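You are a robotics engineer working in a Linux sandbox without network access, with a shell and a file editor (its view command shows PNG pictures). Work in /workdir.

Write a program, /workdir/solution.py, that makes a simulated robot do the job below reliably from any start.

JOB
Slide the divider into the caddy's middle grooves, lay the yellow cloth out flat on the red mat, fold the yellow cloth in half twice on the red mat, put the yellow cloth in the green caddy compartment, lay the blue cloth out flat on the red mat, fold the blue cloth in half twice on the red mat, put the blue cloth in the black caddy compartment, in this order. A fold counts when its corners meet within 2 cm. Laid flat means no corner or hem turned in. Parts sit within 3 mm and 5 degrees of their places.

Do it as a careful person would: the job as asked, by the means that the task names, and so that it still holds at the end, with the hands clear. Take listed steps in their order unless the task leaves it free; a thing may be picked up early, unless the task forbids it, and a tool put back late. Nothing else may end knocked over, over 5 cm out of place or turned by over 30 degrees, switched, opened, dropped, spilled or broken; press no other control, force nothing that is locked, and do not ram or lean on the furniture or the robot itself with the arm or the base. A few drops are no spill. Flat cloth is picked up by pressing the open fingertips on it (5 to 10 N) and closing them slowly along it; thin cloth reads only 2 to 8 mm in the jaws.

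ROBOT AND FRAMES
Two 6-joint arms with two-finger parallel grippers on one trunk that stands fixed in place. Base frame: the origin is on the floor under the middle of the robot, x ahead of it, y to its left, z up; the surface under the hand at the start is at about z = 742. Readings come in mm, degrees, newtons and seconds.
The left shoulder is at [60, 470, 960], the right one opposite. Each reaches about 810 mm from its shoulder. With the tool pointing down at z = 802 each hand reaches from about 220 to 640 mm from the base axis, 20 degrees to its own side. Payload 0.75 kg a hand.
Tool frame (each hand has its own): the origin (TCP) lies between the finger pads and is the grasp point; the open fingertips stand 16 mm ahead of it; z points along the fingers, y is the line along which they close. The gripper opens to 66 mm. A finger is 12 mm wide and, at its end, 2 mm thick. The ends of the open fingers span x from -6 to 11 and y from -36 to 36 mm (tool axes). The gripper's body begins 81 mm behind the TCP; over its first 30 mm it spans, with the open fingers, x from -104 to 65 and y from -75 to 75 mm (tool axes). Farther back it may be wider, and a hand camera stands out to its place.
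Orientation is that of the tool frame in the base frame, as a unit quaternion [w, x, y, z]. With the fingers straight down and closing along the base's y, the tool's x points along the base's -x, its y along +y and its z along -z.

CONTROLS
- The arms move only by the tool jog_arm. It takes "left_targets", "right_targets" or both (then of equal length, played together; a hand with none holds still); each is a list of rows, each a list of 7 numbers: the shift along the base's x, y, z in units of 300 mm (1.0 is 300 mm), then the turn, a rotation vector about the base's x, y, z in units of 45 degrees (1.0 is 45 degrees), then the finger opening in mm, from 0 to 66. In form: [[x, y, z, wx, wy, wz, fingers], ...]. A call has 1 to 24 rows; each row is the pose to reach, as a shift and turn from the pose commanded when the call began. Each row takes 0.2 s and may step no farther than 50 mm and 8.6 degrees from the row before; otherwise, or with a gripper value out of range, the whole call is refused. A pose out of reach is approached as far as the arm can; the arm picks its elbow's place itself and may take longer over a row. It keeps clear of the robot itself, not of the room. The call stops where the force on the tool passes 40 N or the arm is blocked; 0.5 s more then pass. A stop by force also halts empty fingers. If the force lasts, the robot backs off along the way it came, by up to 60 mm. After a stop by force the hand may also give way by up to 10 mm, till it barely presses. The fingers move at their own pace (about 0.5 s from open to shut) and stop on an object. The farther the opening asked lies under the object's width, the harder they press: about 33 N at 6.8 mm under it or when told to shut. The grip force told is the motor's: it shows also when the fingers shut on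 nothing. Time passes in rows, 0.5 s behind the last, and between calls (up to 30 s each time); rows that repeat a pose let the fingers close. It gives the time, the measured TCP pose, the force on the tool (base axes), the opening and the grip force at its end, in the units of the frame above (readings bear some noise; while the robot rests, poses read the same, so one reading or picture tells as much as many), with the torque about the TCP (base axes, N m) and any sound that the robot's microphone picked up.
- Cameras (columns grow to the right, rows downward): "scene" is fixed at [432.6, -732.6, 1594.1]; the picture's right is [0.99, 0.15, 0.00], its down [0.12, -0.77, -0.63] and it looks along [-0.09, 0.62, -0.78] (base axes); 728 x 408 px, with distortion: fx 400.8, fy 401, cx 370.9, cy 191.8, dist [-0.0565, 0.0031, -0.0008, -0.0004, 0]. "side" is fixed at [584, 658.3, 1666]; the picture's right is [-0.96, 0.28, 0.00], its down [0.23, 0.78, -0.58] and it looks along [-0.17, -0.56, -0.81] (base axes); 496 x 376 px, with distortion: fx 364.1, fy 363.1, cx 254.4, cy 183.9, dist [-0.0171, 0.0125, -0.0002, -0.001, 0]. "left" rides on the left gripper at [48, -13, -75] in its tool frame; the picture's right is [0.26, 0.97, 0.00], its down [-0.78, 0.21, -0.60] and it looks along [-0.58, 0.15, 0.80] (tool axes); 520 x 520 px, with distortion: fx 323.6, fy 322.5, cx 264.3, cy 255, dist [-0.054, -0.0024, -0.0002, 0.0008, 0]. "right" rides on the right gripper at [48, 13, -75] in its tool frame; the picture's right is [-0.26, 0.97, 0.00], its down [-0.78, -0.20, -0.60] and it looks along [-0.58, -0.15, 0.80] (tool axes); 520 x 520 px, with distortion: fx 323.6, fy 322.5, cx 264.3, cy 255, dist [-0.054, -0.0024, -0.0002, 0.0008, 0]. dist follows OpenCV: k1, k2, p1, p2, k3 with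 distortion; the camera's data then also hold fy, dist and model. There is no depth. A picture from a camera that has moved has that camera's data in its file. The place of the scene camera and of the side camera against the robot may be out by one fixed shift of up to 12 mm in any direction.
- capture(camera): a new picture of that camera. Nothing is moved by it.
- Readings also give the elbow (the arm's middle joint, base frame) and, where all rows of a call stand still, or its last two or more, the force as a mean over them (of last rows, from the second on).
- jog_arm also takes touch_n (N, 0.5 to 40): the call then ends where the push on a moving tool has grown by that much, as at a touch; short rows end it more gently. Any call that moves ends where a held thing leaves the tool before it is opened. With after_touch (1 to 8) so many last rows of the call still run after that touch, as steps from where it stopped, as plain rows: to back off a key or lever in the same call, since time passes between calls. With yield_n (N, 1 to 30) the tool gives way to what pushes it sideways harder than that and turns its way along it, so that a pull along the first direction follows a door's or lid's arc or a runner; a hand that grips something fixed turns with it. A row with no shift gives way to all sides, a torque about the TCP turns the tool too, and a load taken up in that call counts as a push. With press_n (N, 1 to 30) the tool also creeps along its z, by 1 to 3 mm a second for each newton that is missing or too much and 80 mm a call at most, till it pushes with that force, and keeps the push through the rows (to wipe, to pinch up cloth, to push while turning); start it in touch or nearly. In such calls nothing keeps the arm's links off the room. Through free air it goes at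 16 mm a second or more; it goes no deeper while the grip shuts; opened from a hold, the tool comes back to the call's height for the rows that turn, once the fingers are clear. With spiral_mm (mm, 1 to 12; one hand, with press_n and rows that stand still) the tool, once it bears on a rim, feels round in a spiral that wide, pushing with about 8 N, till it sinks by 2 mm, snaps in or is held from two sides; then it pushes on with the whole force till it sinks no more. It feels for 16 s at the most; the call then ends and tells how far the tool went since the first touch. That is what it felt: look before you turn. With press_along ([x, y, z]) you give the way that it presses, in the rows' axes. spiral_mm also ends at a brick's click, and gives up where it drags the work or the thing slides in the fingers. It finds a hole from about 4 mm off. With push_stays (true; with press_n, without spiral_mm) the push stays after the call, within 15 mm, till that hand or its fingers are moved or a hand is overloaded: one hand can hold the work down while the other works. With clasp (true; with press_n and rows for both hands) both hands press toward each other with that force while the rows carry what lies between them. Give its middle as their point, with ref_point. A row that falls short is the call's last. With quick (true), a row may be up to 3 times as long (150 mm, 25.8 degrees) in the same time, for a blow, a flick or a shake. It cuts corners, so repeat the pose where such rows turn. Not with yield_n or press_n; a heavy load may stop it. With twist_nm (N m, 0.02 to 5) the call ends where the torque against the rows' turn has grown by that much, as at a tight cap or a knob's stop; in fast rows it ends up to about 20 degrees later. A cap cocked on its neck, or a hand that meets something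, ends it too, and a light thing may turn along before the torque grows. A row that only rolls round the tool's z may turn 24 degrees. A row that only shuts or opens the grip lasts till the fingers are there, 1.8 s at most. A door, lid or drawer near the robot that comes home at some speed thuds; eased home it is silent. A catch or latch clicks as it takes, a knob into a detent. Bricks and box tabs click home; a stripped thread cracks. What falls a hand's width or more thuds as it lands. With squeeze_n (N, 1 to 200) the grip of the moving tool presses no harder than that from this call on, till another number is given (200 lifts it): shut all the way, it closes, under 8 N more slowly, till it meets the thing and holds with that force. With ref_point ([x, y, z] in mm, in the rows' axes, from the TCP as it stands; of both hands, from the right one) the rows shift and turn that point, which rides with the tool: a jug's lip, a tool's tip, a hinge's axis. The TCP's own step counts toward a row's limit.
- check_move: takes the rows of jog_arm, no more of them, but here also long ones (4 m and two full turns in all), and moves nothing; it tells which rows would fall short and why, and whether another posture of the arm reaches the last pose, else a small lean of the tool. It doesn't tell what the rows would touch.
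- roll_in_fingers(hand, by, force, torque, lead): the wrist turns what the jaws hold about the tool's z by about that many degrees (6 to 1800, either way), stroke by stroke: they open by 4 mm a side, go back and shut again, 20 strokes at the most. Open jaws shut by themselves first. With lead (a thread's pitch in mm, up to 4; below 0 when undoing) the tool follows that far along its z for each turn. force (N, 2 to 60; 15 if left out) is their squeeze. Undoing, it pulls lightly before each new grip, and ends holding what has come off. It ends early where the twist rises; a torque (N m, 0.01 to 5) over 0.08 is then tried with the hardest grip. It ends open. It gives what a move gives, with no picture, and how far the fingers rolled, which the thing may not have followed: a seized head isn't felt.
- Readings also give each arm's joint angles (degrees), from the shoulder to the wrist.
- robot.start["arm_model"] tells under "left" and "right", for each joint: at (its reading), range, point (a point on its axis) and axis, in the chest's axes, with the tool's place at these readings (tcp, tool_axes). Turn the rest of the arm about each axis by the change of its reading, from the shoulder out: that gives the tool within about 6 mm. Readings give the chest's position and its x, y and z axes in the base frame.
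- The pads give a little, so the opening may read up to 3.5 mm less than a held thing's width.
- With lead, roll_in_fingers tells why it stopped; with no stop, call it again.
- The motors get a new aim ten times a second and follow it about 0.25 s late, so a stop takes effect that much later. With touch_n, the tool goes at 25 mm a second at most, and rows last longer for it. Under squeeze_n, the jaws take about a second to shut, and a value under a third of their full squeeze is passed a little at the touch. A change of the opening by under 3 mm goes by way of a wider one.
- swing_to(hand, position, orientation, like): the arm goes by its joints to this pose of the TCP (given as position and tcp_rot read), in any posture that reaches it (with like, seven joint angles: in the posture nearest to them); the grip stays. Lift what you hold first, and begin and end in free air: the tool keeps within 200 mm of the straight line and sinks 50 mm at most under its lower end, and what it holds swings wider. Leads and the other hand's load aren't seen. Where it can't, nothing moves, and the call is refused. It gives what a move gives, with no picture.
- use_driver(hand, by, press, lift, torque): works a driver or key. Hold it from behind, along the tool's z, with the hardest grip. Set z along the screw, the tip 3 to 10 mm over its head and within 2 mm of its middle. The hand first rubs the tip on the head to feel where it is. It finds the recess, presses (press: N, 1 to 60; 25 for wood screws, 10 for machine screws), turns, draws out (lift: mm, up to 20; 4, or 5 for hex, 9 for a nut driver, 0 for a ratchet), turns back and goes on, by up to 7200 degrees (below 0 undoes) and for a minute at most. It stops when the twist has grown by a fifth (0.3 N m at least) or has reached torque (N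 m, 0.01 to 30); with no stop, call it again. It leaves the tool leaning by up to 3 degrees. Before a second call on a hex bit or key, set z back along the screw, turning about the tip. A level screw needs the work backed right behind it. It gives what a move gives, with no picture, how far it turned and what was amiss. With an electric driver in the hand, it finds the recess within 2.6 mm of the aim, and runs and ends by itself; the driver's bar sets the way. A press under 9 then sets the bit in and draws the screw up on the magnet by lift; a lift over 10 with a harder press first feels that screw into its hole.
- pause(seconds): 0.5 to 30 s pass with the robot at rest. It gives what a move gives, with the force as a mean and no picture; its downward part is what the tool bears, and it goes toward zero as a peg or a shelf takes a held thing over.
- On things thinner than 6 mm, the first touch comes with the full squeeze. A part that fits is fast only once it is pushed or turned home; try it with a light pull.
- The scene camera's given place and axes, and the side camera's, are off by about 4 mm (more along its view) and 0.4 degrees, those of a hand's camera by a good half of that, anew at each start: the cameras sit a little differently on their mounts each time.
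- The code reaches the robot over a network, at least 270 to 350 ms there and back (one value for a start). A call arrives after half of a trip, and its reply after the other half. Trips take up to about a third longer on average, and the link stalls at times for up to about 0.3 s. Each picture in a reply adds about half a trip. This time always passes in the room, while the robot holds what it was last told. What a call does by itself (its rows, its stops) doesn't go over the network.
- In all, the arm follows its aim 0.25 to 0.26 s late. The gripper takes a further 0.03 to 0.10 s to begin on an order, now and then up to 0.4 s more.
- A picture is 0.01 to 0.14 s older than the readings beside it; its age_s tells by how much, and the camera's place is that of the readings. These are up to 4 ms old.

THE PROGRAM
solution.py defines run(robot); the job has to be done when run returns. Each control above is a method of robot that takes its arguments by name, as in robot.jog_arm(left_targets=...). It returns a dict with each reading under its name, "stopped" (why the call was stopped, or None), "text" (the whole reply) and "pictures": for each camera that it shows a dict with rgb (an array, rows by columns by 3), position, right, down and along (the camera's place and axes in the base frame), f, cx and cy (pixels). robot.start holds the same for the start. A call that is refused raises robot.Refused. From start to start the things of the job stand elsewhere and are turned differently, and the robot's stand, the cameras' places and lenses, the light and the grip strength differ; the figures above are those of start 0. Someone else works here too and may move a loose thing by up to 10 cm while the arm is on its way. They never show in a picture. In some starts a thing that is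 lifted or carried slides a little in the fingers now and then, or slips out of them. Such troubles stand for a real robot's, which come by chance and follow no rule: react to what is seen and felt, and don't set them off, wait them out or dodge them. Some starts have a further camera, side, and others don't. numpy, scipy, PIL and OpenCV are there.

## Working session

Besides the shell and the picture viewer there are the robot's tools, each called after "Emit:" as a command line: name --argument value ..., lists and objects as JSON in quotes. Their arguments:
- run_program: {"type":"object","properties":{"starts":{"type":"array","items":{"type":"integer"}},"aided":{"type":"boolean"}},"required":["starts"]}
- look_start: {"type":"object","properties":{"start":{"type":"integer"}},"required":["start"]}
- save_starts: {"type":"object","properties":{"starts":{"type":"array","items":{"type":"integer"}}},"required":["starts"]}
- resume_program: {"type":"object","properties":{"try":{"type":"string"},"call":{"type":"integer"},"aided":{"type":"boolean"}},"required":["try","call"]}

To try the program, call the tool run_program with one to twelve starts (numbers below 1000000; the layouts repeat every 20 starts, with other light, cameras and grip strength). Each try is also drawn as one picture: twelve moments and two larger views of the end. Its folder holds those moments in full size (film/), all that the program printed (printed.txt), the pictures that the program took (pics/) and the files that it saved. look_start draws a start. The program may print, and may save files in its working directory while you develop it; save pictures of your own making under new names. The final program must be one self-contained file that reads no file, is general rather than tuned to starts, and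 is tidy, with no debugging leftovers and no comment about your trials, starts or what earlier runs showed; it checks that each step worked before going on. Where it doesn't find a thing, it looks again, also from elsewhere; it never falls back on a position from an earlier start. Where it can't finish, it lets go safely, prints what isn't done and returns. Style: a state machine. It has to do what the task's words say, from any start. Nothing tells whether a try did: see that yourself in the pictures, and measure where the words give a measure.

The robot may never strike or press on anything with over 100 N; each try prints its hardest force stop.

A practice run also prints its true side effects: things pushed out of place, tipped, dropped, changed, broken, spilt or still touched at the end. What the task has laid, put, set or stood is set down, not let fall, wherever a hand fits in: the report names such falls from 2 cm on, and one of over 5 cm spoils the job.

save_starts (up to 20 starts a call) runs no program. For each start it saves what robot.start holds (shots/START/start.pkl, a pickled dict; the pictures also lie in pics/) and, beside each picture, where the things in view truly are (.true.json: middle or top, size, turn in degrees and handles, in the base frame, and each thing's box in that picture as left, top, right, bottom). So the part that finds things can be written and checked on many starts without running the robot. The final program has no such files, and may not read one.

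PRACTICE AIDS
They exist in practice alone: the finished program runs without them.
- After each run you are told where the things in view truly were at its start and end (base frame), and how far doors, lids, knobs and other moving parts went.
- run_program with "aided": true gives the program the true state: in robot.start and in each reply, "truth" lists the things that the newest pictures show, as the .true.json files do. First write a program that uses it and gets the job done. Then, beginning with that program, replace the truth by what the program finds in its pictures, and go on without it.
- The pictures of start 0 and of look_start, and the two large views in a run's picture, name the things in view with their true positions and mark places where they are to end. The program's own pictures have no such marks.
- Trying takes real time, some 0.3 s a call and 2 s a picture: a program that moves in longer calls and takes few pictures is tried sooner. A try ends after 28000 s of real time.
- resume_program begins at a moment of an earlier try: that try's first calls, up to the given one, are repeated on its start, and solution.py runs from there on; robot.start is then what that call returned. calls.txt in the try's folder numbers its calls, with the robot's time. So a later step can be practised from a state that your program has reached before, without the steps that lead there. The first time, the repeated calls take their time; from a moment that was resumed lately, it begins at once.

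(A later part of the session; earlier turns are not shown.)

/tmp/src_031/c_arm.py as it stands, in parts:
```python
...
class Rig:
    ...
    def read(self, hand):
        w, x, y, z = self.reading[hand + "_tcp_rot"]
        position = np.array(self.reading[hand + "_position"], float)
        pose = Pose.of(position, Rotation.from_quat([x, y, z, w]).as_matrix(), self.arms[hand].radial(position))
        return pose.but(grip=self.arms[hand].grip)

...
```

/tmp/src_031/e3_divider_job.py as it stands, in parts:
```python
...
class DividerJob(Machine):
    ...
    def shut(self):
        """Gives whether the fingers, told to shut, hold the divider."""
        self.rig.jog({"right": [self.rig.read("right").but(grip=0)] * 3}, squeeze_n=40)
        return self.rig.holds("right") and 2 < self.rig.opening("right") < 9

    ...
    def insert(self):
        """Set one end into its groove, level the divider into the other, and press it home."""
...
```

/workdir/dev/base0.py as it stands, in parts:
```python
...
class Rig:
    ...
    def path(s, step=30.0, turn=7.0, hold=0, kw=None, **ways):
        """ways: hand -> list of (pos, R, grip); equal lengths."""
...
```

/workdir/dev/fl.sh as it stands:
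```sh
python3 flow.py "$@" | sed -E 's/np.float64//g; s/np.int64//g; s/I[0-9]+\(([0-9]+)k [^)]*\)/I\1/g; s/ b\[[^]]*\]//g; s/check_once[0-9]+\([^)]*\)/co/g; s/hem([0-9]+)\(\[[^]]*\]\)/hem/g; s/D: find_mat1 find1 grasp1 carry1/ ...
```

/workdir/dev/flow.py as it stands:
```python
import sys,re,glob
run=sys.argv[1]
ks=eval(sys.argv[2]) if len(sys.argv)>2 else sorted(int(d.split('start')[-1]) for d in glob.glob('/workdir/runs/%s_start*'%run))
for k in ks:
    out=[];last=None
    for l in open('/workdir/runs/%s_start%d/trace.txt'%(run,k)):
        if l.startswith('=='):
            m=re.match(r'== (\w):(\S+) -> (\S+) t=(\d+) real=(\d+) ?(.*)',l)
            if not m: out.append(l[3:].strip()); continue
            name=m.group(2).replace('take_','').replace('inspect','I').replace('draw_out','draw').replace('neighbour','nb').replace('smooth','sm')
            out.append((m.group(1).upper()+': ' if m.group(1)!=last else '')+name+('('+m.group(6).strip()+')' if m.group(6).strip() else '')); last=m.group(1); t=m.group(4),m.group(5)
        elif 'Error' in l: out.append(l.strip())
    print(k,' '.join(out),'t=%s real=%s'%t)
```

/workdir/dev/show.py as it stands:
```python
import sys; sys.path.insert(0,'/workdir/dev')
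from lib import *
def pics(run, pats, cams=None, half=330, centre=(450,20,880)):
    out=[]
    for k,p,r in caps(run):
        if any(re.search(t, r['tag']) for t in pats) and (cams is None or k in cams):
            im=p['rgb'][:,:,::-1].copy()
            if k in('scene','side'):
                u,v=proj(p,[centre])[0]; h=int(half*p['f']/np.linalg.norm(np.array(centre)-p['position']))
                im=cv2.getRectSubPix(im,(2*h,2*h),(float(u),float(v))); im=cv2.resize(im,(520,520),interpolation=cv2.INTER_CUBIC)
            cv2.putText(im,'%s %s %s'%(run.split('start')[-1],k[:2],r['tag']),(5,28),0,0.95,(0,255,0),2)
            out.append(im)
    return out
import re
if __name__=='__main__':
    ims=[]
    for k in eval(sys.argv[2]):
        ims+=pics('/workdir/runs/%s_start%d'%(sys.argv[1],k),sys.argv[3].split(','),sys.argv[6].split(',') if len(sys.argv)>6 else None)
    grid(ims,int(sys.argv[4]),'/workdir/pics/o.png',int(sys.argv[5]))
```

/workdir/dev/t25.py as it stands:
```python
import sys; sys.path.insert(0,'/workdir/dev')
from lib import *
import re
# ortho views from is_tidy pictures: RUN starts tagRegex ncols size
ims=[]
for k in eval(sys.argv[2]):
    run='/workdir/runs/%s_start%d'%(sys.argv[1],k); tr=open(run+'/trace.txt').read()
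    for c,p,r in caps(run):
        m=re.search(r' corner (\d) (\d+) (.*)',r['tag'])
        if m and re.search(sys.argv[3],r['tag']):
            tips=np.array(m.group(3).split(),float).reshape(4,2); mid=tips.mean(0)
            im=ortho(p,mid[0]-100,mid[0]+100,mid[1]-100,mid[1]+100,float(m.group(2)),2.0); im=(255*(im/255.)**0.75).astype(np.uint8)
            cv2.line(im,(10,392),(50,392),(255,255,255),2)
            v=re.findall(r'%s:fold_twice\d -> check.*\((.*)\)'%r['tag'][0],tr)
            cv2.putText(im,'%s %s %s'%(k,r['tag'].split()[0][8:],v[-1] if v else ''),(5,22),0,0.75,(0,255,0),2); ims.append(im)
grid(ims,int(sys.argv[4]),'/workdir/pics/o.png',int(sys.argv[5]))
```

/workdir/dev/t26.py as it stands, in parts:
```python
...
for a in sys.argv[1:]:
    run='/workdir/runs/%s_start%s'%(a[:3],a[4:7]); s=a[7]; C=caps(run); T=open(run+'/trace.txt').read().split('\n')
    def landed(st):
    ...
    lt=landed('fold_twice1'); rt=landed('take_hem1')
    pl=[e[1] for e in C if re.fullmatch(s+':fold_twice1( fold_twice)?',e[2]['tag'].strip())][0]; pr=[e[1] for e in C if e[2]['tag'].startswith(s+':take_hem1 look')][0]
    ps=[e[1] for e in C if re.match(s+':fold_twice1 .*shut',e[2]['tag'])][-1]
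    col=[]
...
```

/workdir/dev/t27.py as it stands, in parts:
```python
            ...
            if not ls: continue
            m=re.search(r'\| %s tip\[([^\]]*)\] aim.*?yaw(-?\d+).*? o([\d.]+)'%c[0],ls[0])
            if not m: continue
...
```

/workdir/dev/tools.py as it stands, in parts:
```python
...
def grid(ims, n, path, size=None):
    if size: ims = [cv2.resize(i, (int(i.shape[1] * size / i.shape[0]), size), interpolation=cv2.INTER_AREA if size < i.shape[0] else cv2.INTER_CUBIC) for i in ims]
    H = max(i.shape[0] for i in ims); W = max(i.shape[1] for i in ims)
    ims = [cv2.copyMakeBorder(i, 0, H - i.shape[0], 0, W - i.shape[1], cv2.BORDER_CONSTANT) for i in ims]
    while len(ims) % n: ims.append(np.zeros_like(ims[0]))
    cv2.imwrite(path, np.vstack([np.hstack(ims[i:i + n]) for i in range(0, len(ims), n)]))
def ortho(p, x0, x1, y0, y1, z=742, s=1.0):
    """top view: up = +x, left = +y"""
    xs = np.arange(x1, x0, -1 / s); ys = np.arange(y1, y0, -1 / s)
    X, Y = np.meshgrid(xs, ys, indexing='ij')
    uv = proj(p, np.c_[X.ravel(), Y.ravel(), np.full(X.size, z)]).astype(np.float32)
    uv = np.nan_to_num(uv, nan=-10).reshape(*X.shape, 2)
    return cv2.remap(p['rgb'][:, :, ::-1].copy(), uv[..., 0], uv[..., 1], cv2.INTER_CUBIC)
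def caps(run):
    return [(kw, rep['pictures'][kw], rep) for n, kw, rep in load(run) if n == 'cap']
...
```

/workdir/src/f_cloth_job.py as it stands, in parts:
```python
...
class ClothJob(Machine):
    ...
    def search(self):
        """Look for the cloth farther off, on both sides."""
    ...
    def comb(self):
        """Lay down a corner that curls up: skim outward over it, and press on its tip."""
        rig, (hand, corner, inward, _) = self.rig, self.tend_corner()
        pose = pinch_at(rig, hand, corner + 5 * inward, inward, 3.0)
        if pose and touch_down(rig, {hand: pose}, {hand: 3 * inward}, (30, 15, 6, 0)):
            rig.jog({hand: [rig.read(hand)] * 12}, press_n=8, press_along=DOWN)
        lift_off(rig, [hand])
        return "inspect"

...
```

```bash
cd /workdir/dev; sh fl.sh 032 | cut -c1-520; grep -h "PINCH.*twice" ../runs/032_start*/trace.txt | cut -c1-100; for s in 246 250; do grep "==" ../runs/032_start$s/trace.txt | awk '{print $2,$5,$6}' | tr '\n' ';'; echo; done; rm -f ../pics/o.png; python3 t25.py 032 "range(246,258)" "twice1 |stowed1" 6 320
```

```text
246  insert1 reseat1 carry2 insert2 check1 check1 Y: I24 any draw t316 nb I77 sm I79 unroll I88 fold_once co bare_hem hem fold_twice1 ct(23.2k [145 147 136 148] [0, 4]) packet((2.7, 1.6)) stow1 check_stowed1(22.5k [150 148 133 144] [-25, 1]) check_stowed1 t=451 real=1422
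247  insert1 check1 check1 Y: I25 any draw t311 nb I61 sm I74 unroll I88 pull I88 fold_once co bare_hem hem fold_twice1 ct(23.2k [144 149 131 153] [0, 0]) packet((3.8, 1.3)) stow1 check_stowed1(23.2k [149 142 148 144] [-1, -0]) check_stowed1 t=468 real=1696
248  insert1 check1 check1 Y: I24 any draw t285 draw t345 nb I39 any draw t351 nb draw CLOCK tail4 t=378 real=1326
249  insert1 check1 check1 Y: I24 any draw t305 nb I50 any draw t349 nb I72 sm I77 unroll I88 fold_once co bare_hem hem fold_twice1 CLOCK check_once2 t=497 real=1872
250  insert1 check1 check1 Y: I25 any draw t305 nb I73 sm I76 unroll I87 pull I88 fold_once co bare_hem hem fold_twice1 co CLOCK I6 t=413 real=1278
251  insert1 reseat1 carry2 insert2 check1 check1 Y: I25 any draw t297 nb I75 sm I81 unroll I88 comb@1 I88 comb@1 I88 turn_out@1 I88 comb@0 I88 fold_once co bare_hem hem fold_twice1 CLOCK ct t=496 real=1401
252  insert1 check1 check1 B: I28 any draw t337 nb I71 sm I76 unroll I87 pull I88 comb@2 I88 comb@2 I88 fold_once co bare_hem hem fold_twice1 ct(22.4k [147 147 138 149] [-0, 2]) packet((3.5, 1.7)) stow1 CLOCK check_stowed1 t=491 real=1626
253  insert1 check1 check1 B: I28 any draw t329 nb I76 sm I77 unroll I88 comb@2 I88 fold_once co bare_hem hem fold_twice1 ct(22.3k [145 148 134 143] [1, 7]) packet((2.9, 1.4)) stow1 check_stowed1(21.9k [145 140 147 142] [0, 0]) check_stowed1 t=451 real=1399
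254  insert1 check1 check1 B: I28 any draw t332 nb I76 sm I77 unroll I87 pull I88 comb@2 I88 fold_once co bare_hem hem fold_twice1 ct(22.2k [143 147 137 149] [0, 7]) packet((2.8, 1.6)) stow1 check_stowed1(21.7k [143 142 149 143] [-14, 3]) check_stowed1 t=474 real=1525
255  insert1 check1 check1 B: I28 any draw t337 nb I77 sm I77 unroll I88 comb@2 I87 fold_once co bare_hem hem bare_hem hem fold_twice1 ct(22.3k [147 148 138 142] [0, 5]) packet((3.2, 2)) stow1 check_stowed1(22.3k [148 141 149 146] [-0, -1]) check_stowed1 t=476 real=1591
256  insert1 check1 check1 Y: I25 any draw t292 nb I53 sm I67 unroll I85 pull I86 comb@1 I86 fold_once co bare_hem hem fold_twice1 ct(23.4k [153 145 138 148] [0, 10]) packet((3.1, 1.8)) stow1 check_stowed1(23.4k [133 144 146 155] [0, 0]) check_stowed1 t=493 real=1672
257  insert1 check1 check1 Y: I25 any draw t301 nb I74 sm I79 unroll I88 fold_once co bare_hem hem fold_twice1 ct(22.9k [143 151 127 152] [0, 0]) packet((2.7, 1.3)) stow1 check_stowed1(23.8k [143 147 146 143] [-5, 0]) check_stowed1 t=398 real=1212
PINCH y:fold_twice1 True [('left', 1.8, 26.2, [3.1, -1.0, -1.0])]
PINCH y:fold_twice1 False [('left', 0.0, 31.3, [1.9, -1.4, 0.5])]
PINCH y:fold_twice1 True [('left', 1.1, 32.8, [7.5, -1.0, 0.7])]
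PINCH y:fold_twice1 False [('left', 0.1, 25.8, [3.8, 2.8, -0.2])]
PINCH y:fold_twice1 False [('left', 0.0, 24.3, [9.1, 2.1, -0.1])]
PINCH y:fold_twice1 False [('left', 0.0, 16.8, [-5.6, -0.9, -0.1])]
PINCH y:fold_twice1 False [('left', 0.2, 32.2, [0.4, -1.7, 0.0])]
PINCH y:fold_twice1 False [('left', 0.4, 32.7, [6.5, -0.0, 0.1])]
PINCH y:fold_twice1 False [('left', 0.1, 32.0, [-6.1, 0.4, -0.1])]
PINCH y:fold_twice1 False [('left', 0.1, 31.2, [1.6, -0.3, -0.9])]
PINCH y:fold_twice1 True [('left', 1.5, 25.1, [8.8, -1.8, 0.3])]
PINCH b:fold_twice1 True [('left', 1.8, 24.4, [1.2, -2.3, -0.5])]
PINCH b:fold_twice1 True [('left', 1.6, 19.8, [2.4, -0.2, 0.6])]
PINCH b:fold_twice1 True [('left', 1.8, 30.5, [2.4, -0.8, -0.6])]
PINCH b:fold_twice1 True [('left', 1.7, 25.9, [2.1, -1.4, 0.1])]
PINCH y:fold_twice1 False [('left', 0.1, 28.1, [0.9, -1.9, -0.3])]
PINCH y:fold_twice1 False [('left', 0.3, 31.8, [5.4, -0.3, -0.2])]
PINCH y:fold_twice1 True [('left', 1.4, 25.4, [-6.4, -0.0, -0.3])]
PINCH y:fold_twice1 True [('left', 0.7, 22.6, [1.6, -0.1, -0.9])]
d:find_mat1 t=17 real=48;d:find1 t=33 real=75;d:grasp1 t=45 real=91;d:carry1 t=52 real=102;d:insert1 t=69 real=134;d:reseat1 t=83 real=160;d:carry2 t=101 real=195;d:insert2 t=119 real=231;d:check1 t=125 real=242;d:check1 t=125 real=242;y:inspect1 t=136 real=265;y:take_any1 t=156 real=318;y:draw_out1 t=175 real=381;y:take_tail1 t=211 real=497;y:take_neighbour1 t=246 real=641;y:inspect2 t=248 real=655;y:smooth1 t=281 real=744;y:inspect3 t=284 real=750;y:unroll1 t=297 real=778;y:inspect4 t=300 real=784;y:fold_once1 t=329 real=881;y:check_once1 t=334 real=890;y:bare_hem1 t=346 real=910;y:take_hem1 t=361 real=953;y:fold_twice1 t=392 real=1202;y:check_twice1 t=403 real=1221;y:take_packet1 t=431 real=1300;y:stow1 t=445 real=1412;y:check_stowed1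 t=451 real=1422;y:check_stowed1 t=451 real=1422;
d:find_mat1 t=19 real=49;d:find1 t=36 real=73;d:grasp1 t=48 real=89;d:carry1 t=56 real=106;d:insert1 t=74 real=137;d:check1 t=80 real=150;d:check1 t=80 real=150;y:inspect1 t=91 real=178;y:take_any1 t=112 real=232;y:draw_out1 t=132 real=303;y:take_tail1 t=164 real=401;y:take_neighbour1 t=205 real=563;y:inspect2 t=208 real=573;y:smooth1 t=234 real=641;y:inspect3 t=237 real=649;y:unroll1 t=252 real=678;y:inspect4 t=255 real=689;y:pull1 t=269 real=712;y:inspect5 t=273 real=719;y:fold_once1 t=302 real=812;y:check_once1 t=307 real=821;y:bare_hem1 t=320 real=840;y:take_hem1 t=341 real=904;y:fold_twice1 t=409 real=1266;y:check_once2 t=413 real=1278;CLOCK  ;y:inspect6 t=413 real=1278;
```

View /workdir/pics/o.png

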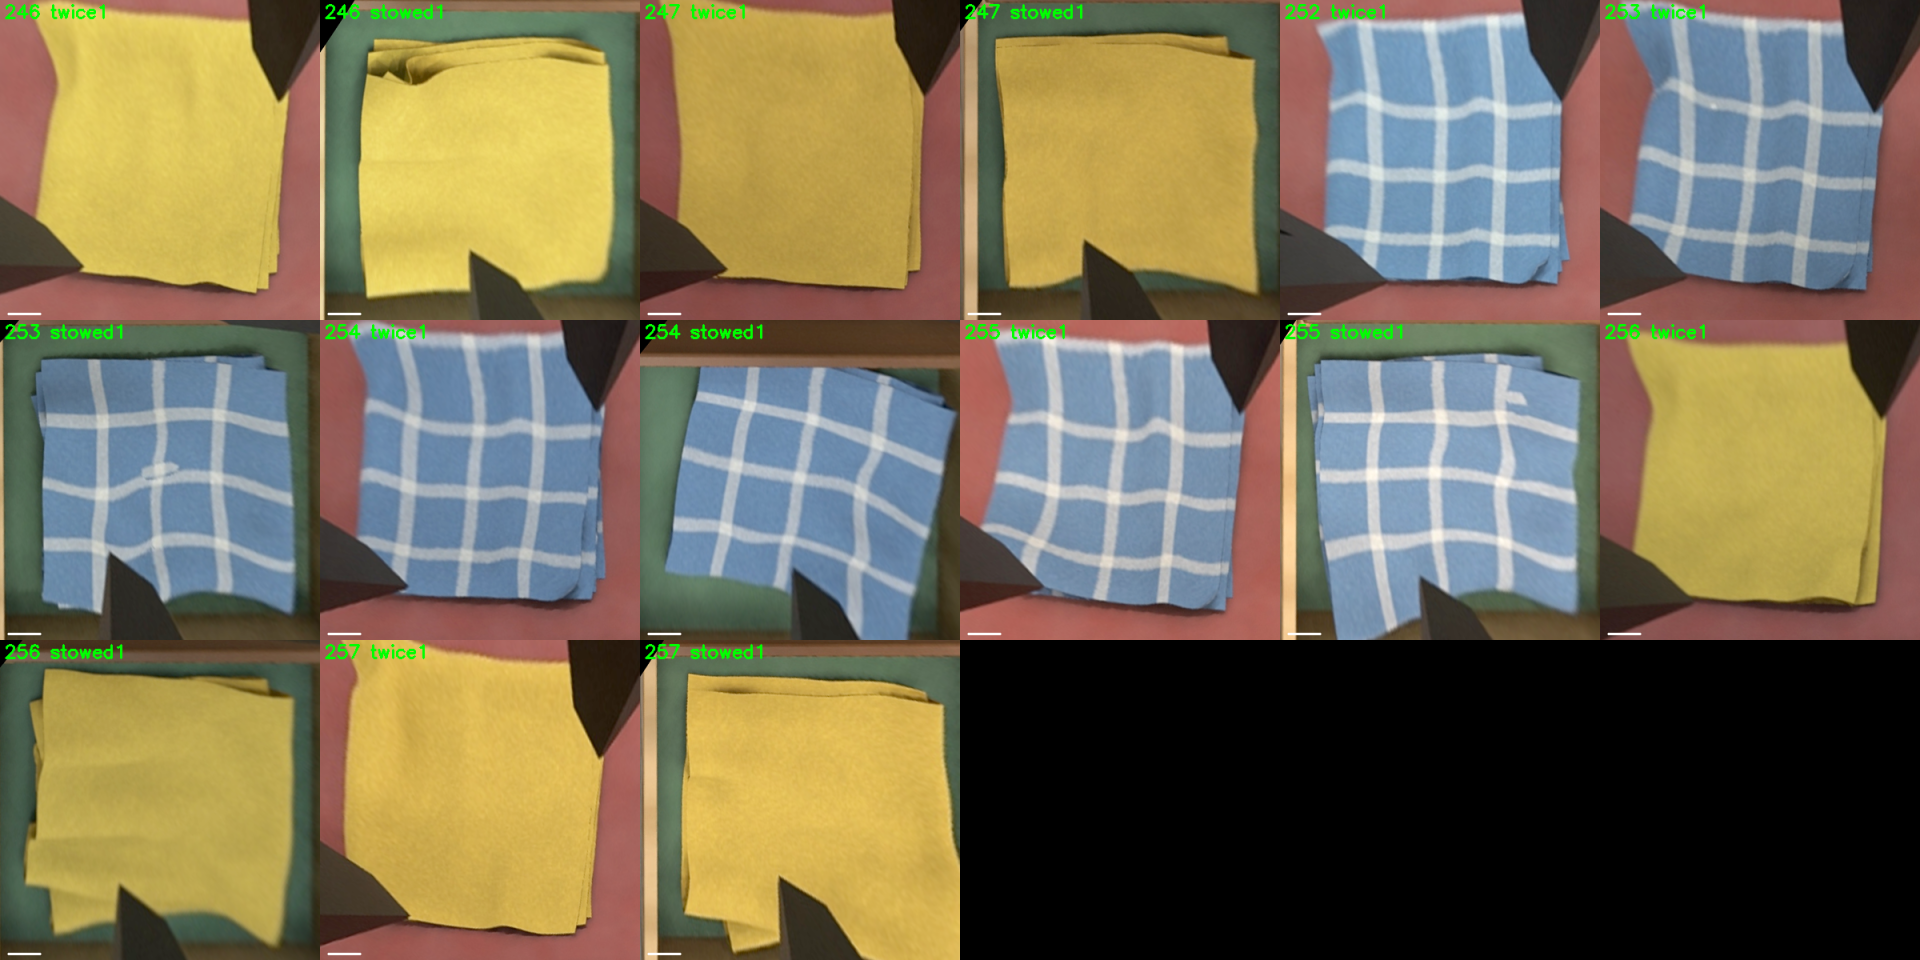

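```bash
cd /workdir/dev; cat > t29.py <<'E'
import sys; sys.path.insert(0,'/workdir/dev')
from lib import *
import re
# left crease pinch: view from above, landed, shut.  args 032/246y
ims=[]
for a in sys.argv[1:]:
    run='/workdir/runs/%s_start%s'%(a[:3],a[4:7]); s=a[7]; C=caps(run); T=open(run+'/trace.txt').read().split('\n')
    l=[l for l in T if s+':fold_twice1' in l and 'touch_down' in l][2]
    t=np.array(re.search(r'tip\[([^\]]*)\]',l).group(1).split(),float); o=float(re.search(r' o([\d.]+)',l).group(1))
    pl=[e[1] for e in C if re.fullmatch(s+':fold_twice1( fold_twice)?',e[2]['tag'].strip())][0]
    pd=[e[1] for e in C if re.match(s+':fold_twice1 .*landed',e[2]['tag'])][0]
    ps=[e[1] for e in C if re.match(s+':fold_twice1 .*shut',e[2]['tag'])][0]
    im=ortho(pl,t[0]-50,t[0]+50,t[1]-30,t[1]+30,744,3.2)[:320,:192]
    for d in (-o/2,o/2): cv2.rectangle(im,(77,int(160+3.2*d-2)),(115,int(160+3.2*d+2)),(0,255,0),1)
    col=[np.rot90(im,1)]
    for p in (pd,ps): col.append(cv2.resize(p['rgb'][190:330,210:430,::-1],(320,204),interpolation=cv2.INTER_CUBIC))
    im=(255*(np.vstack(col)/255.)**0.65).astype(np.uint8); cv2.putText(im,a+' '+re.search(r"PINCH %s:fold_twice1 (\w+)"%s,'\n'.join(T)).group(1),(5,20),0,0.7,(0,255,0),2); ims.append(im)
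grid(ims,6,'/workdir/pics/o.png')
E
rm -f ../pics/o.png; python3 t29.py 032/{246,247,249,250,251,256,257}y 032/{252,253,254,255}b
```

```text
(no output)
```

View /workdir/pics/o.png

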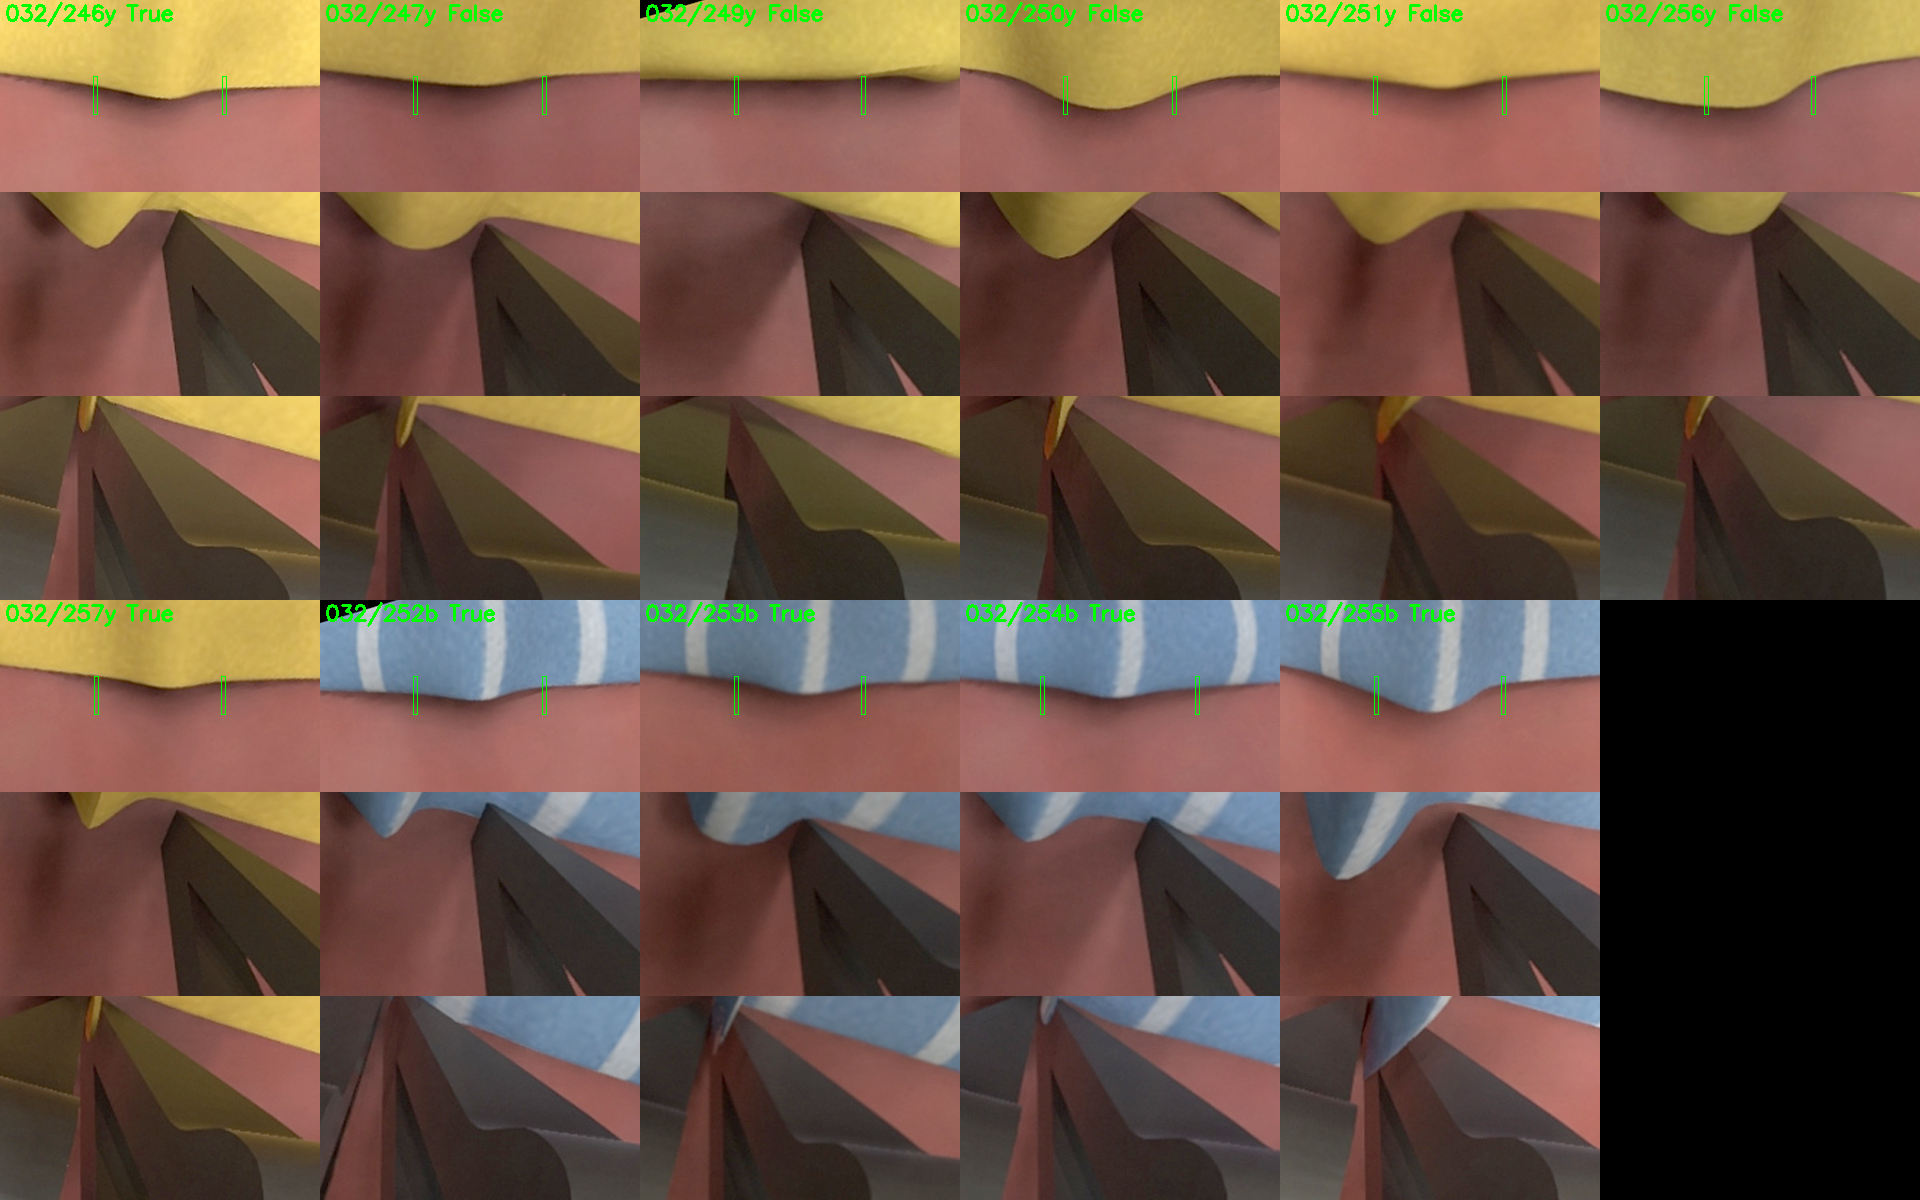

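```bash
cd /workdir/dev; rm -f ../pics/o.png; python3 - <<'E'
import sys; sys.path.insert(0,'/workdir/dev')
from show import *
ims=[]
for k in (248,249,256,247):
    run='/workdir/runs/032_start%d'%k
    ims+=pics(run,['take_tail1 see'],['right'])[-1:]+pics(run,['neighbour1 see'],['left'])+pics(run,['neighbour1 .*hang'],None,290,(430,20,860))+pics(run,['inspect2 '],['left'])[:1]
grid(ims,7,'/workdir/pics/o.png',275)
E
```

```text
(no output)
```

View /workdir/pics/o.png

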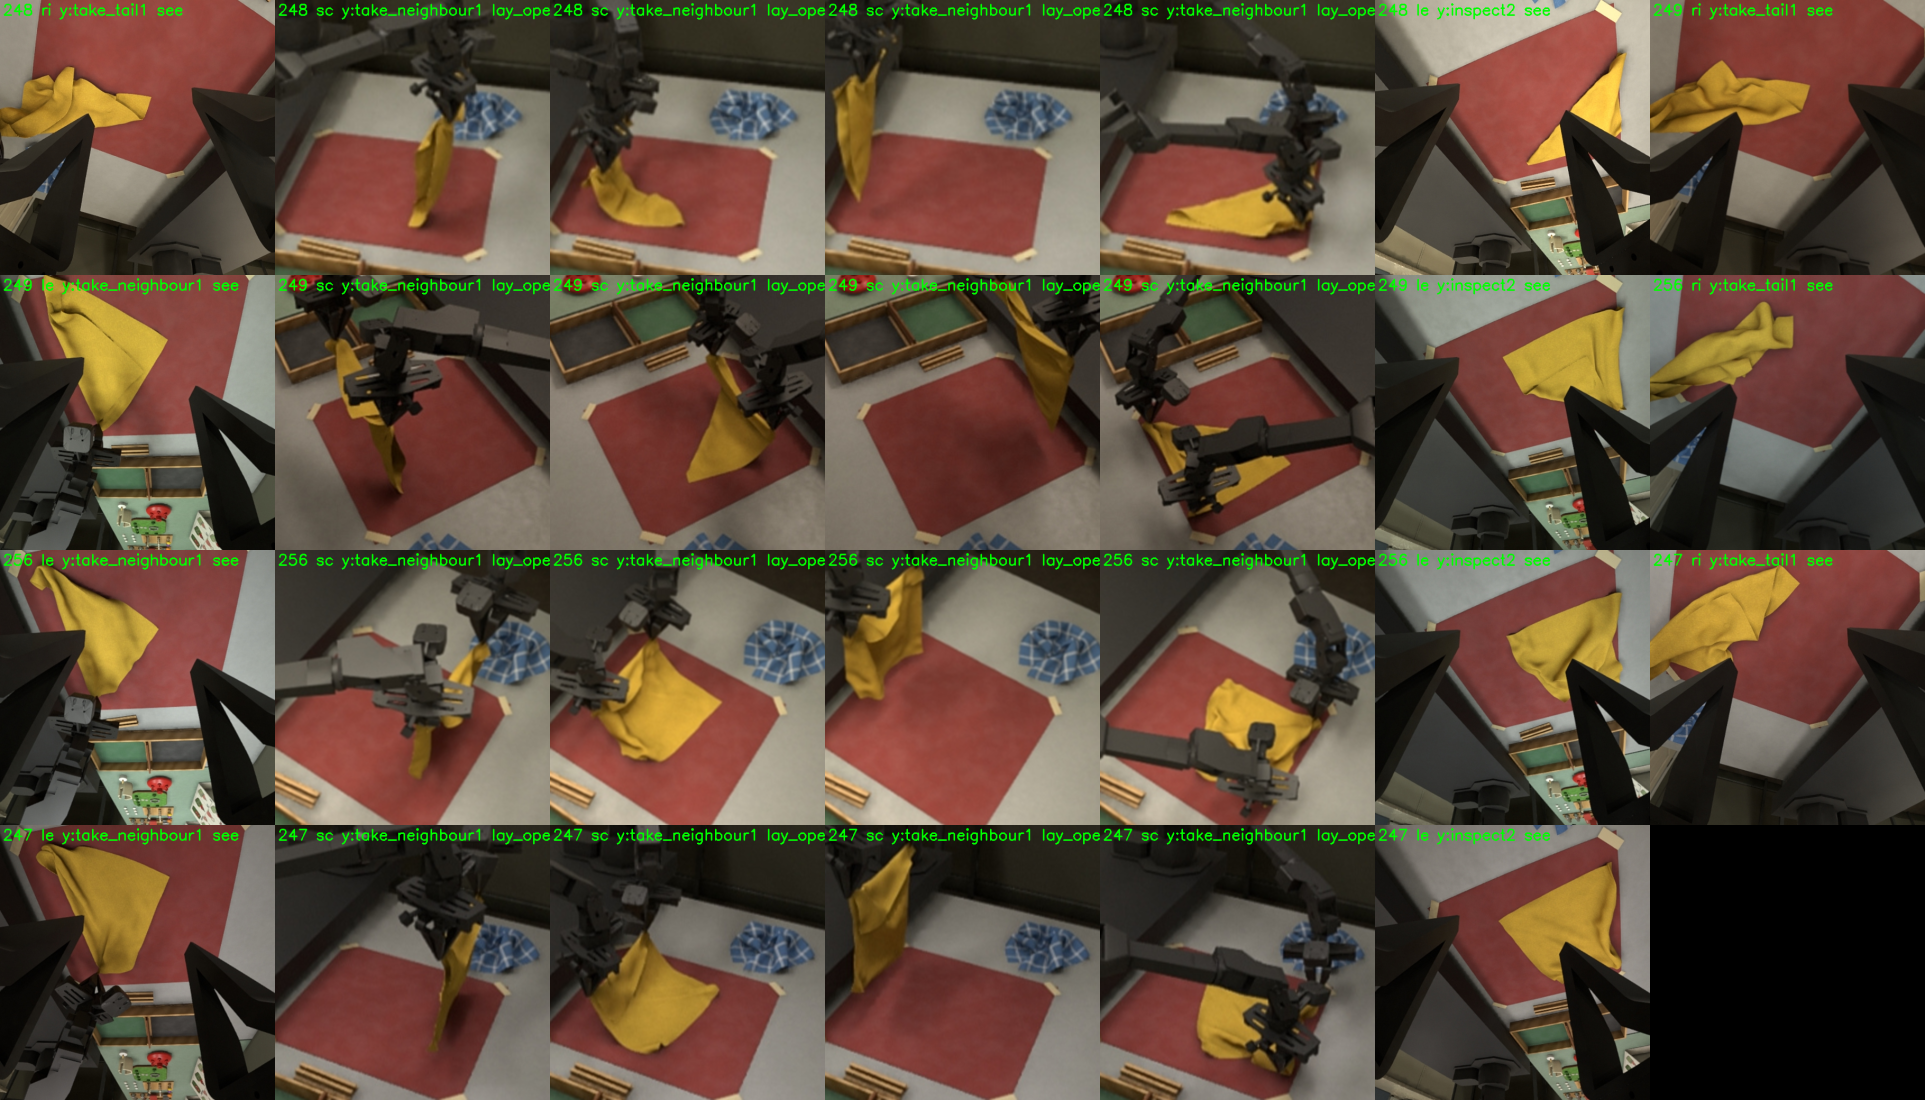

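```bash
cd /workdir; sed -n 16,200p src/e3_divider_job.py; grep -E " d:(insert|reseat|carry|check)" runs/032_start251/trace.txt | sed -E 's/ +/ /g; s/yaw[-0-9]+ lean\[[^]]*\]//' | cut -c1-170
```

```text
class DividerJob(Machine):
    FIRST = "find"
    LIMITS = dict(find=12, grasp=9, carry=16, insert=14, reseat=13, check=8)
    SEAT = Divider.TOP - Divider.HEIGHT
    DEPTH = 17.0
    NUDGES = ((0, 0), (3, 0), (-2.5, 0), (0, 2.5), (0, -2.5), (5, 0), (-5, 0))

    def __init__(self, rig, mat):
        self.rig, self.mat, self.arm = rig, mat, rig.arms["right"]
        self.caddy = self.divider = self.green_side = None
        self.off_middle, self.depth, self.pitch = 0.0, self.DEPTH, 0.0

    def survey(self, rough):
        """Place the divider from two views across it. Gives the views."""
        yaw = 45 + wrap(rough.yaw + 45, 180)
        views = []
        for tilt in (14, 38):
            self.rig.move({"right": self.arm.aiming(at(rough.origin, rough.TOP), yaw, tilt, 260)})
            views.append(self.rig.look("right", self.mat))
        level = Divider.search(views[:1]).fitted(views[:1], share=0.3)
        self.divider = level and level.fitted(views, level=False, share=0.75)
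        return views

    def is_in_place(self):
        divider, caddy = self.divider, self.caddy
        return (length(divider.origin - caddy.origin) < 5 and abs(divider.rise) < 5
                and abs(wrap(divider.yaw - caddy.yaw - 90, 180)) < 2.5 and abs(divider.slope) < 2.5)

    def holding(self, gap, height, tilt):
        """The pose that has the divider's lower end so far from its groove's back and above the seat."""
        yaw = 90 + wrap(self.caddy.yaw, 180)
        along = toward(yaw)
        nudge = np.dot(self.NUDGES[max(self.visits["insert"] - 1, 0) % len(self.NUDGES)], [along, left_of(along)])
        corner = at(self.caddy.origin + nudge - along * (Caddy.HALF[1] - Caddy.WALL - gap), self.SEAT + height)
        lever = at(along * (Divider.HALF[0] + self.off_middle), Divider.HEIGHT - self.depth)
        return Pose(corner + turn(tilt * at(-left_of(along), 0)) @ lever, yaw, (self.pitch + tilt) * along, 0)

    def shut(self):
        """Gives whether the fingers, told to shut, hold the divider."""
        self.rig.jog({"right": [self.rig.read("right").but(grip=0)] * 3}, squeeze_n=40)
        return self.rig.holds("right") and 2 < self.rig.opening("right") < 9

    def still_held(self):
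        return self.rig.holds("right") and self.rig.opening("right") > 2 or self.shut()

    def look_at_grip(self):
        """Note how far the divider has slid in the fingers. Gives the view."""
        view = self.rig.look("right")
        depth = Divider.in_fingers(view, self.rig.pose("right"))
        if depth is not None and depth < self.depth - 4:
            self.depth = depth
        return view

    def lift(self, height):
        """Go straight up, making up for the arm's lag as it turns from sinking to rising."""
        now = self.rig.pose("right")
        lag = 7 * toward(self.arm.radial(now.position))
        return self.rig.move({"right": [now.but(by=at(lag, 12)), now.but(by=at(lag, height + 8))]}, step=16)

    def open_and_rise(self):
        now = self.rig.pose("right")
        self.rig.move({"right": [now.but(grip=36)] * 2})
        self.lift(70)

    def settle(self, pose, step):
        """Go to a pose, and again until the arm's lag across the divider is made up. Gives whether it went well."""
        for _ in range(4):
            if self.rig.move({"right": pose}, step=step) or not self.still_held():
                return False
            if abs((self.rig.pose("right").tip - pose.tip) @ pose.matrix[:, 1]) < 1.4:
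                break
        return True

    def press_down(self):
        self.rig.jog({"right": [self.rig.read("right")] * 10}, press_n=7, press_along=[0, 0, -1])

    def is_down(self):
        self.look_at_grip()
        return self.rig.pose("right").position[2] + self.depth < Divider.TOP + 8

    # -- states

    def find(self):
        self.rig.move({"right": self.rig.pose("right").but(grip=OPEN)})
        caddy, views = see_caddy(self.rig, self.mat, self.caddy, self.visits["find"] - 1)
        rough = Divider.search(views + [self.rig.look("scene")])
        if caddy is None:
            return "find"
        self.caddy, self.green_side = caddy, max((1, -1), key=lambda side: caddy.greenness(views, side))
        self.survey(rough)
        if self.divider is None or self.divider.rise < -15:
            return "find"
        return "done" if self.is_in_place() else "grasp"

    def grasp(self):
        rig, divider = self.rig, self.divider
        yaw = 45 + wrap(divider.yaw - 45, 180)
        slope = divider.slope * (toward(yaw) @ divider.axes[0]) * (abs(divider.slope) > 2)
        top = divider.TOP + divider.rise * (abs(divider.rise) > 2.5)
        pose = Pose(at(divider.origin, top), yaw, slope * toward(yaw), 36)
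        pose = pose.but(by=self.DEPTH * pose.matrix[:, 2])
        if rig.move({"right": pose.but(by=95 * UP, grip=OPEN)}):
            return "find"
        again = divider.fitted([rig.look("right")])
        if again is None or length(again.origin - divider.origin) > 7:
            return "find"
        if any(rig.move({"right": pose.but(by=height * UP)}, step=25) for height in (42, 14, 5, 0)) or not self.shut():
            self.open_and_rise()
            return "find"
        now = rig.pose("right")
        self.off_middle = (now.position - pose.position)[:2] @ toward(yaw)
        self.depth = self.DEPTH + pose.position[2] - now.position[2]
        self.pitch = (now.lean - pose.lean) @ toward(yaw)
        return "carry"

    def carry(self):
        """Take the divider over the caddy, and look there where the caddy now stands."""
        rig = self.rig
        self.lift(62)
        if not self.still_held():
            return "find"
        rig.move({"right": self.holding(-80, 72, 0)}, step=30)
        if not self.still_held():
            return "find"
        view, now = self.look_at_grip(), rig.pose("right")
        view.blank_out(now.position + np.array([(x, y, z) for x in (-100, 50) for y in (-5, 5)
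                                                for z in (-self.DEPTH, 55 - self.depth)]) @ now.matrix.T)
        again = self.caddy.fitted([view])
        if again is None or length(again.origin - self.caddy.origin) > 5:
            self.caddy = see_caddy(rig, self.mat, self.caddy)[0] or self.caddy
        rig.move({"right": [self.holding(12, 84, 3), self.holding(9, 66, 7)]}, step=30)
        return "insert" if self.still_held() else "find"

    def insert(self):
        """Set one end into its groove, level the divider into the other, and press it home."""
        rig = self.rig
        self.look_at_grip()
        for gap, height in ((6, 56), (4.5, 48)):
            rig.move({"right": self.holding(gap, height, 7)}, step=12)
        if (self.settle(self.holding(4.5, 42, 7), 12) and not rig.move({"right": self.holding(4, 27, 7)}, step=6)
                and not rig.move({"right": self.holding(-1.5, 27, 4.5)}, step=4) and self.settle(self.holding(-2.5, 26, 4.5), 4)
                and not rig.move({"right": [self.holding(-2.5, 23, 2), self.holding(-1, 8, 0)]}, step=4)):
            self.press_down()
        if not self.still_held():
            return "find"
        if not self.is_down():
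            return "reseat"
        self.open_and_rise()
        return "check"

    def reseat(self):
        """Stand the divider on the mat, which levels it, and take a full grip of it again."""
        rig = self.rig
        self.lift(50)
        now = rig.pose("right")
        pose = Pose(at(self.mat.world([-70, -90]), MAT_Z + Divider.HEIGHT - self.DEPTH), now.yaw, grip=0)
        rig.move({"right": [pose.but(by=(now.position - pose.position) * UP), pose.but(by=45 * UP)]}, step=30)
        rig.move({"right": pose.but(by=(self.DEPTH - self.depth) * UP)}, step=10)
        if not self.still_held():
            return "find"
        self.press_down()
        before = rig.pose("right")
        pose = pose.but(position=at(before.position, pose.position[2]), grip=12)
        rig.move({"right": [before.but(grip=12), pose]}, step=6)
        rig.move({"right": pose})
        if not self.shut():
            return "find"
        now = rig.pose("right")
        self.off_middle += (now.position - before.position)[:2] @ toward(now.yaw)
        self.depth, self.pitch = MAT_Z + Divider.HEIGHT - now.position[2], now.lean @ toward(now.yaw)
        return "carry"

    def check(self):
        views = self.survey(Divider([*self.caddy.origin, self.caddy.yaw + 90, 0, 0]))
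        self.caddy = self.caddy.fitted(views) or self.caddy
        return "done" if self.divider and self.is_in_place() else "find"
#37 d:carry1 lift t=50.6 n5 | r tip[ 330.9 -198.3 819.3] aim[ 333.7 -195. 830.1]  F[-1. 0. -4.] o4.5 g33
#38 d:carry1 t=54.1 n13 | r tip[ 455.1 -443.5 841.3] aim[ 456.3 -448.5 832.1]  F[-6. -0. 0.] o4.5 g33
#40 d:carry1 t=56.4 n4 | r tip[ 462.3 -358.9 843.1] aim[ 455.8 -362. 837.7]  F[1. 1. 1.] o4.5 g32
== d:carry1 -> insert t=56 real=103 
#42 d:insert1 t=58.3 n2 | r tip[ 455.2 -364.3 826.4] aim[ 455.8 -365. 827.7]  F[2. 1. 2.] o4.5 g34
#43 d:insert1 t=59.4 n1 | r tip[ 456.2 -367.3 819.2] aim[ 455.8 -366.5 819.7]  F[1. 0. 2.] o4.5 g33
#44 d:insert1 settle t=60.5 n1 | r tip[ 456.5 -368.4 813.9] aim[ 455.8 -366.5 813.7]  F[2. 0. 2.] o4.5 g33
#45 d:insert1 t=62.0 n3 | r tip[ 456.2 -368.9 800. ] aim[ 455.8 -367. 798.7]  F[ 1. -1. 3.] o4.5 g33
#46 d:insert1 t=63.3 n2 | r tip[ 452.9 -369.4 792. ] aim[ 455.9 -371.5 794.6]  F[-2. -0. 2.] o4.5 g33
#47 d:insert1 settle t=64.8 n2 | r tip[ 453. -370.5 791.4] aim[ 455.9 -372.5 793.6]  F[-6. 1. 2.] o4.5 g34
#48 d:insert1 settle t=66.0 n1 | r tip[ 454.4 -370.4 791.4] aim[ 455.9 -372.5 793.6]  F[-1. 2. 1.] o4.5 g33
#49 d:insert1 settle t=67.1 n1 | r tip[ 454.8 -371.6 792. ] aim[ 455.9 -372.5 793.6]  F[-6. 0. -0.] o4.5 g33
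#50 d:insert1 t=69.4 n7 | r tip[ 460.2 -376.8 780.8] aim[ 455.9 -369.5 768.1]  F[-9. -4. 16.] o5.0 g33
#51 d:insert1 press_down t=72.4 n10 | r tip[ 460.1 -376.8 779.6] aim[ 460.2 -376.8 780.8]  F[-4. -1. 9.] o4.7 g33
== d:insert1 -> reseat t=72 real=137 
#53 d:reseat1 lift t=74.7 n4 | r tip[ 459.2 -377.4 815.5] aim[ 466.8 -375.3 837.4]  F[ 1. 0. -11.] o4.7 g33
#54 d:reseat1 t=78.3 n13 | r tip[384.9 -56.3 814.9] aim[379. -50.4 803.8]  F[-6. -7. 1.] o4.7 g33
#55 d:reseat1 t=80.4 n6 | r tip[383.8 -47.8 761.6] aim[379. -50.4 757.1]  F[-5. -8. 3.] o4.8 g33
#56 d:reseat1 press_down t=83.2 n10 | r tip[384.3 -46.2 756.8] aim[383.8 -47.8 761.6]  F[-3. -6. 9.] o4.9 g33
#57 d:reseat1 t=85.4 n2 | r tip[380.7 -47. 750.5] aim[384.1 -46.5 758.8]  F[-5. -6. 1.] o11.8 g0
#58 d:reseat1 t=86.5 n1 | r tip[380.7 -46.6 753.8] aim[384.1 -46.5 758.8]  F[-6. -5. -0.] o11.8 g0
#59 d:reseat1 shut t=88.2 n3 | r tip[381.9 -46.1 755.1] aim[380.7 -46.6 753.8]  F[-4. -4. 0.] o5.0 g33
== d:reseat1 -> carry t=88 real=159 
#60 d:carry2 lift t=90.2 n5 | r tip[386.1 -41.5 813.1] aim[386.1 -40.6 824.9]  F[-1. -2. -4.] o5.0 g33
#61 d:carry2 t=93.9 n14 | r tip[ 457.2 -443.2 844.6] aim[ 456.3 -448.1 829.9]  F[ 5. 0. -2.] o5.0 g33
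#63 d:carry2 see_caddy t=98.2 n14 | r tip[ 389.7 -270.6 1068.6] aim[ 383.9 -268. 1065.2]  F[-8. -5. -5.] o5.0 g33
#65 d:carry2 see_caddy t=102.7 n15 | r tip[ 458.5 -376.3 1040.3] aim[ 455.8 -384.3 1044.8]  F[10. 3. 2.] o5.0 g33
#67 d:carry2 t=106.8 n8 | r tip[ 442.9 -312.8 844.1] aim[ 448.6 -312. 835.5]  F[0. 1. 1.] o5.0 g33
== d:carry2 -> insert t=107 real=190 
#69 d:insert2 t=108.6 n2 | r tip[ 441.4 -313.6 825.3] aim[ 448.6 -312.5 829.7]  F[-6. -3. 1.] o5.0 g33
#70 d:insert2 t=109.8 n1 | r tip[ 448.4 -314.1 822.9] aim[ 448.6 -314. 821.7]  F[-6. -2. 1.] o5.0 g33
#71 d:insert2 settle t=110.8 n1 | r tip[ 455.5 -313.5 818.9] aim[ 448.6 -314. 815.7]  F[2. 2. 3.] o5.0 g33
#72 d:insert2 settle t=112.0 n1 | r tip[ 450.1 -314.9 815.7] aim[ 448.6 -314. 815.7]  F[2. 1. 3.] o5.0 g34
#73 d:insert2 t=113.5 n3 | r tip[ 447.4 -315.9 800.7] aim[ 448.6 -314.5 800.7]  F[1. 1. 2.] o5.0 g33
#74 d:insert2 t=114.8 n2 | r tip[ 447.4 -320.6 795.7] aim[ 448.6 -318.9 796.6]  F[-2. -0. 1.] o5.0 g33
#75 d:insert2 settle t=115.8 n1 | r tip[ 447.2 -320.3 794.8] aim[ 448.6 -319.9 795.6]  F[-5. -2. 2.] o5.0 g33
#76 d:insert2 settle t=116.9 n1 | r tip[ 447. -320. 794.] aim[ 448.6 -319.9 795.6]  F[-6. -1. 1.] o5.0 g33
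#77 d:insert2 settle t=118.0 n1 | r tip[ 448.2 -320. 793.8] aim[ 448.6 -319.9 795.6]  F[-3. -1. 0.] o5.0 g33
#78 d:insert2 t=120.3 n7 | r tip[ 448.9 -319.1 771.4] aim[ 448.6 -316.8 770.1]  F[-6. -3. 1.] o5.0 g33
#79 d:insert2 press_down t=123.2 n10 | r tip[ 449.6 -318.4 763.3] aim[ 448.9 -319.1 771.4]  F[-6. -3. 9.] o5.0 g33
#81 d:insert2 open_and_rise t=126.4 n2 | r tip[ 451.7 -317.5 761.8] aim[ 449.6 -318.6 763.1]  F[-2. -1. 2.] o35.8 g0
#82 d:insert2 open_and_rise.lift t=128.5 n6 | r tip[ 453.4 -317.2 826.1] aim[ 458.1 -315.1 839.6]  F[-0. -0. -4.] o35.8 g0
== d:insert2 -> check t=128 real=223 
#83 d:check1 survey t=132.0 n13 | r tip[ 438.5 -312.7 958.4] aim[ 433.3 -313.6 956.9]  F[-0. -1. -4.] o65.6 g0
#85 d:check1 survey t=134.3 n4 | r tip[ 370. -310. 947.4] aim[ 368.9 -312.9 936.7]  F[5. 2. 2.] o65.6 g0
== d:check1 -> done t=134 real=232 
== d:check1 -> stow_yellow t=134 real=232 
```

```bash
cd /workdir/dev; rm -f ../pics/o.png; python3 show.py 032 "[251]" "d:(find1|insert|carry|reseat|check)" 6 310
```

```text
(no output)
```

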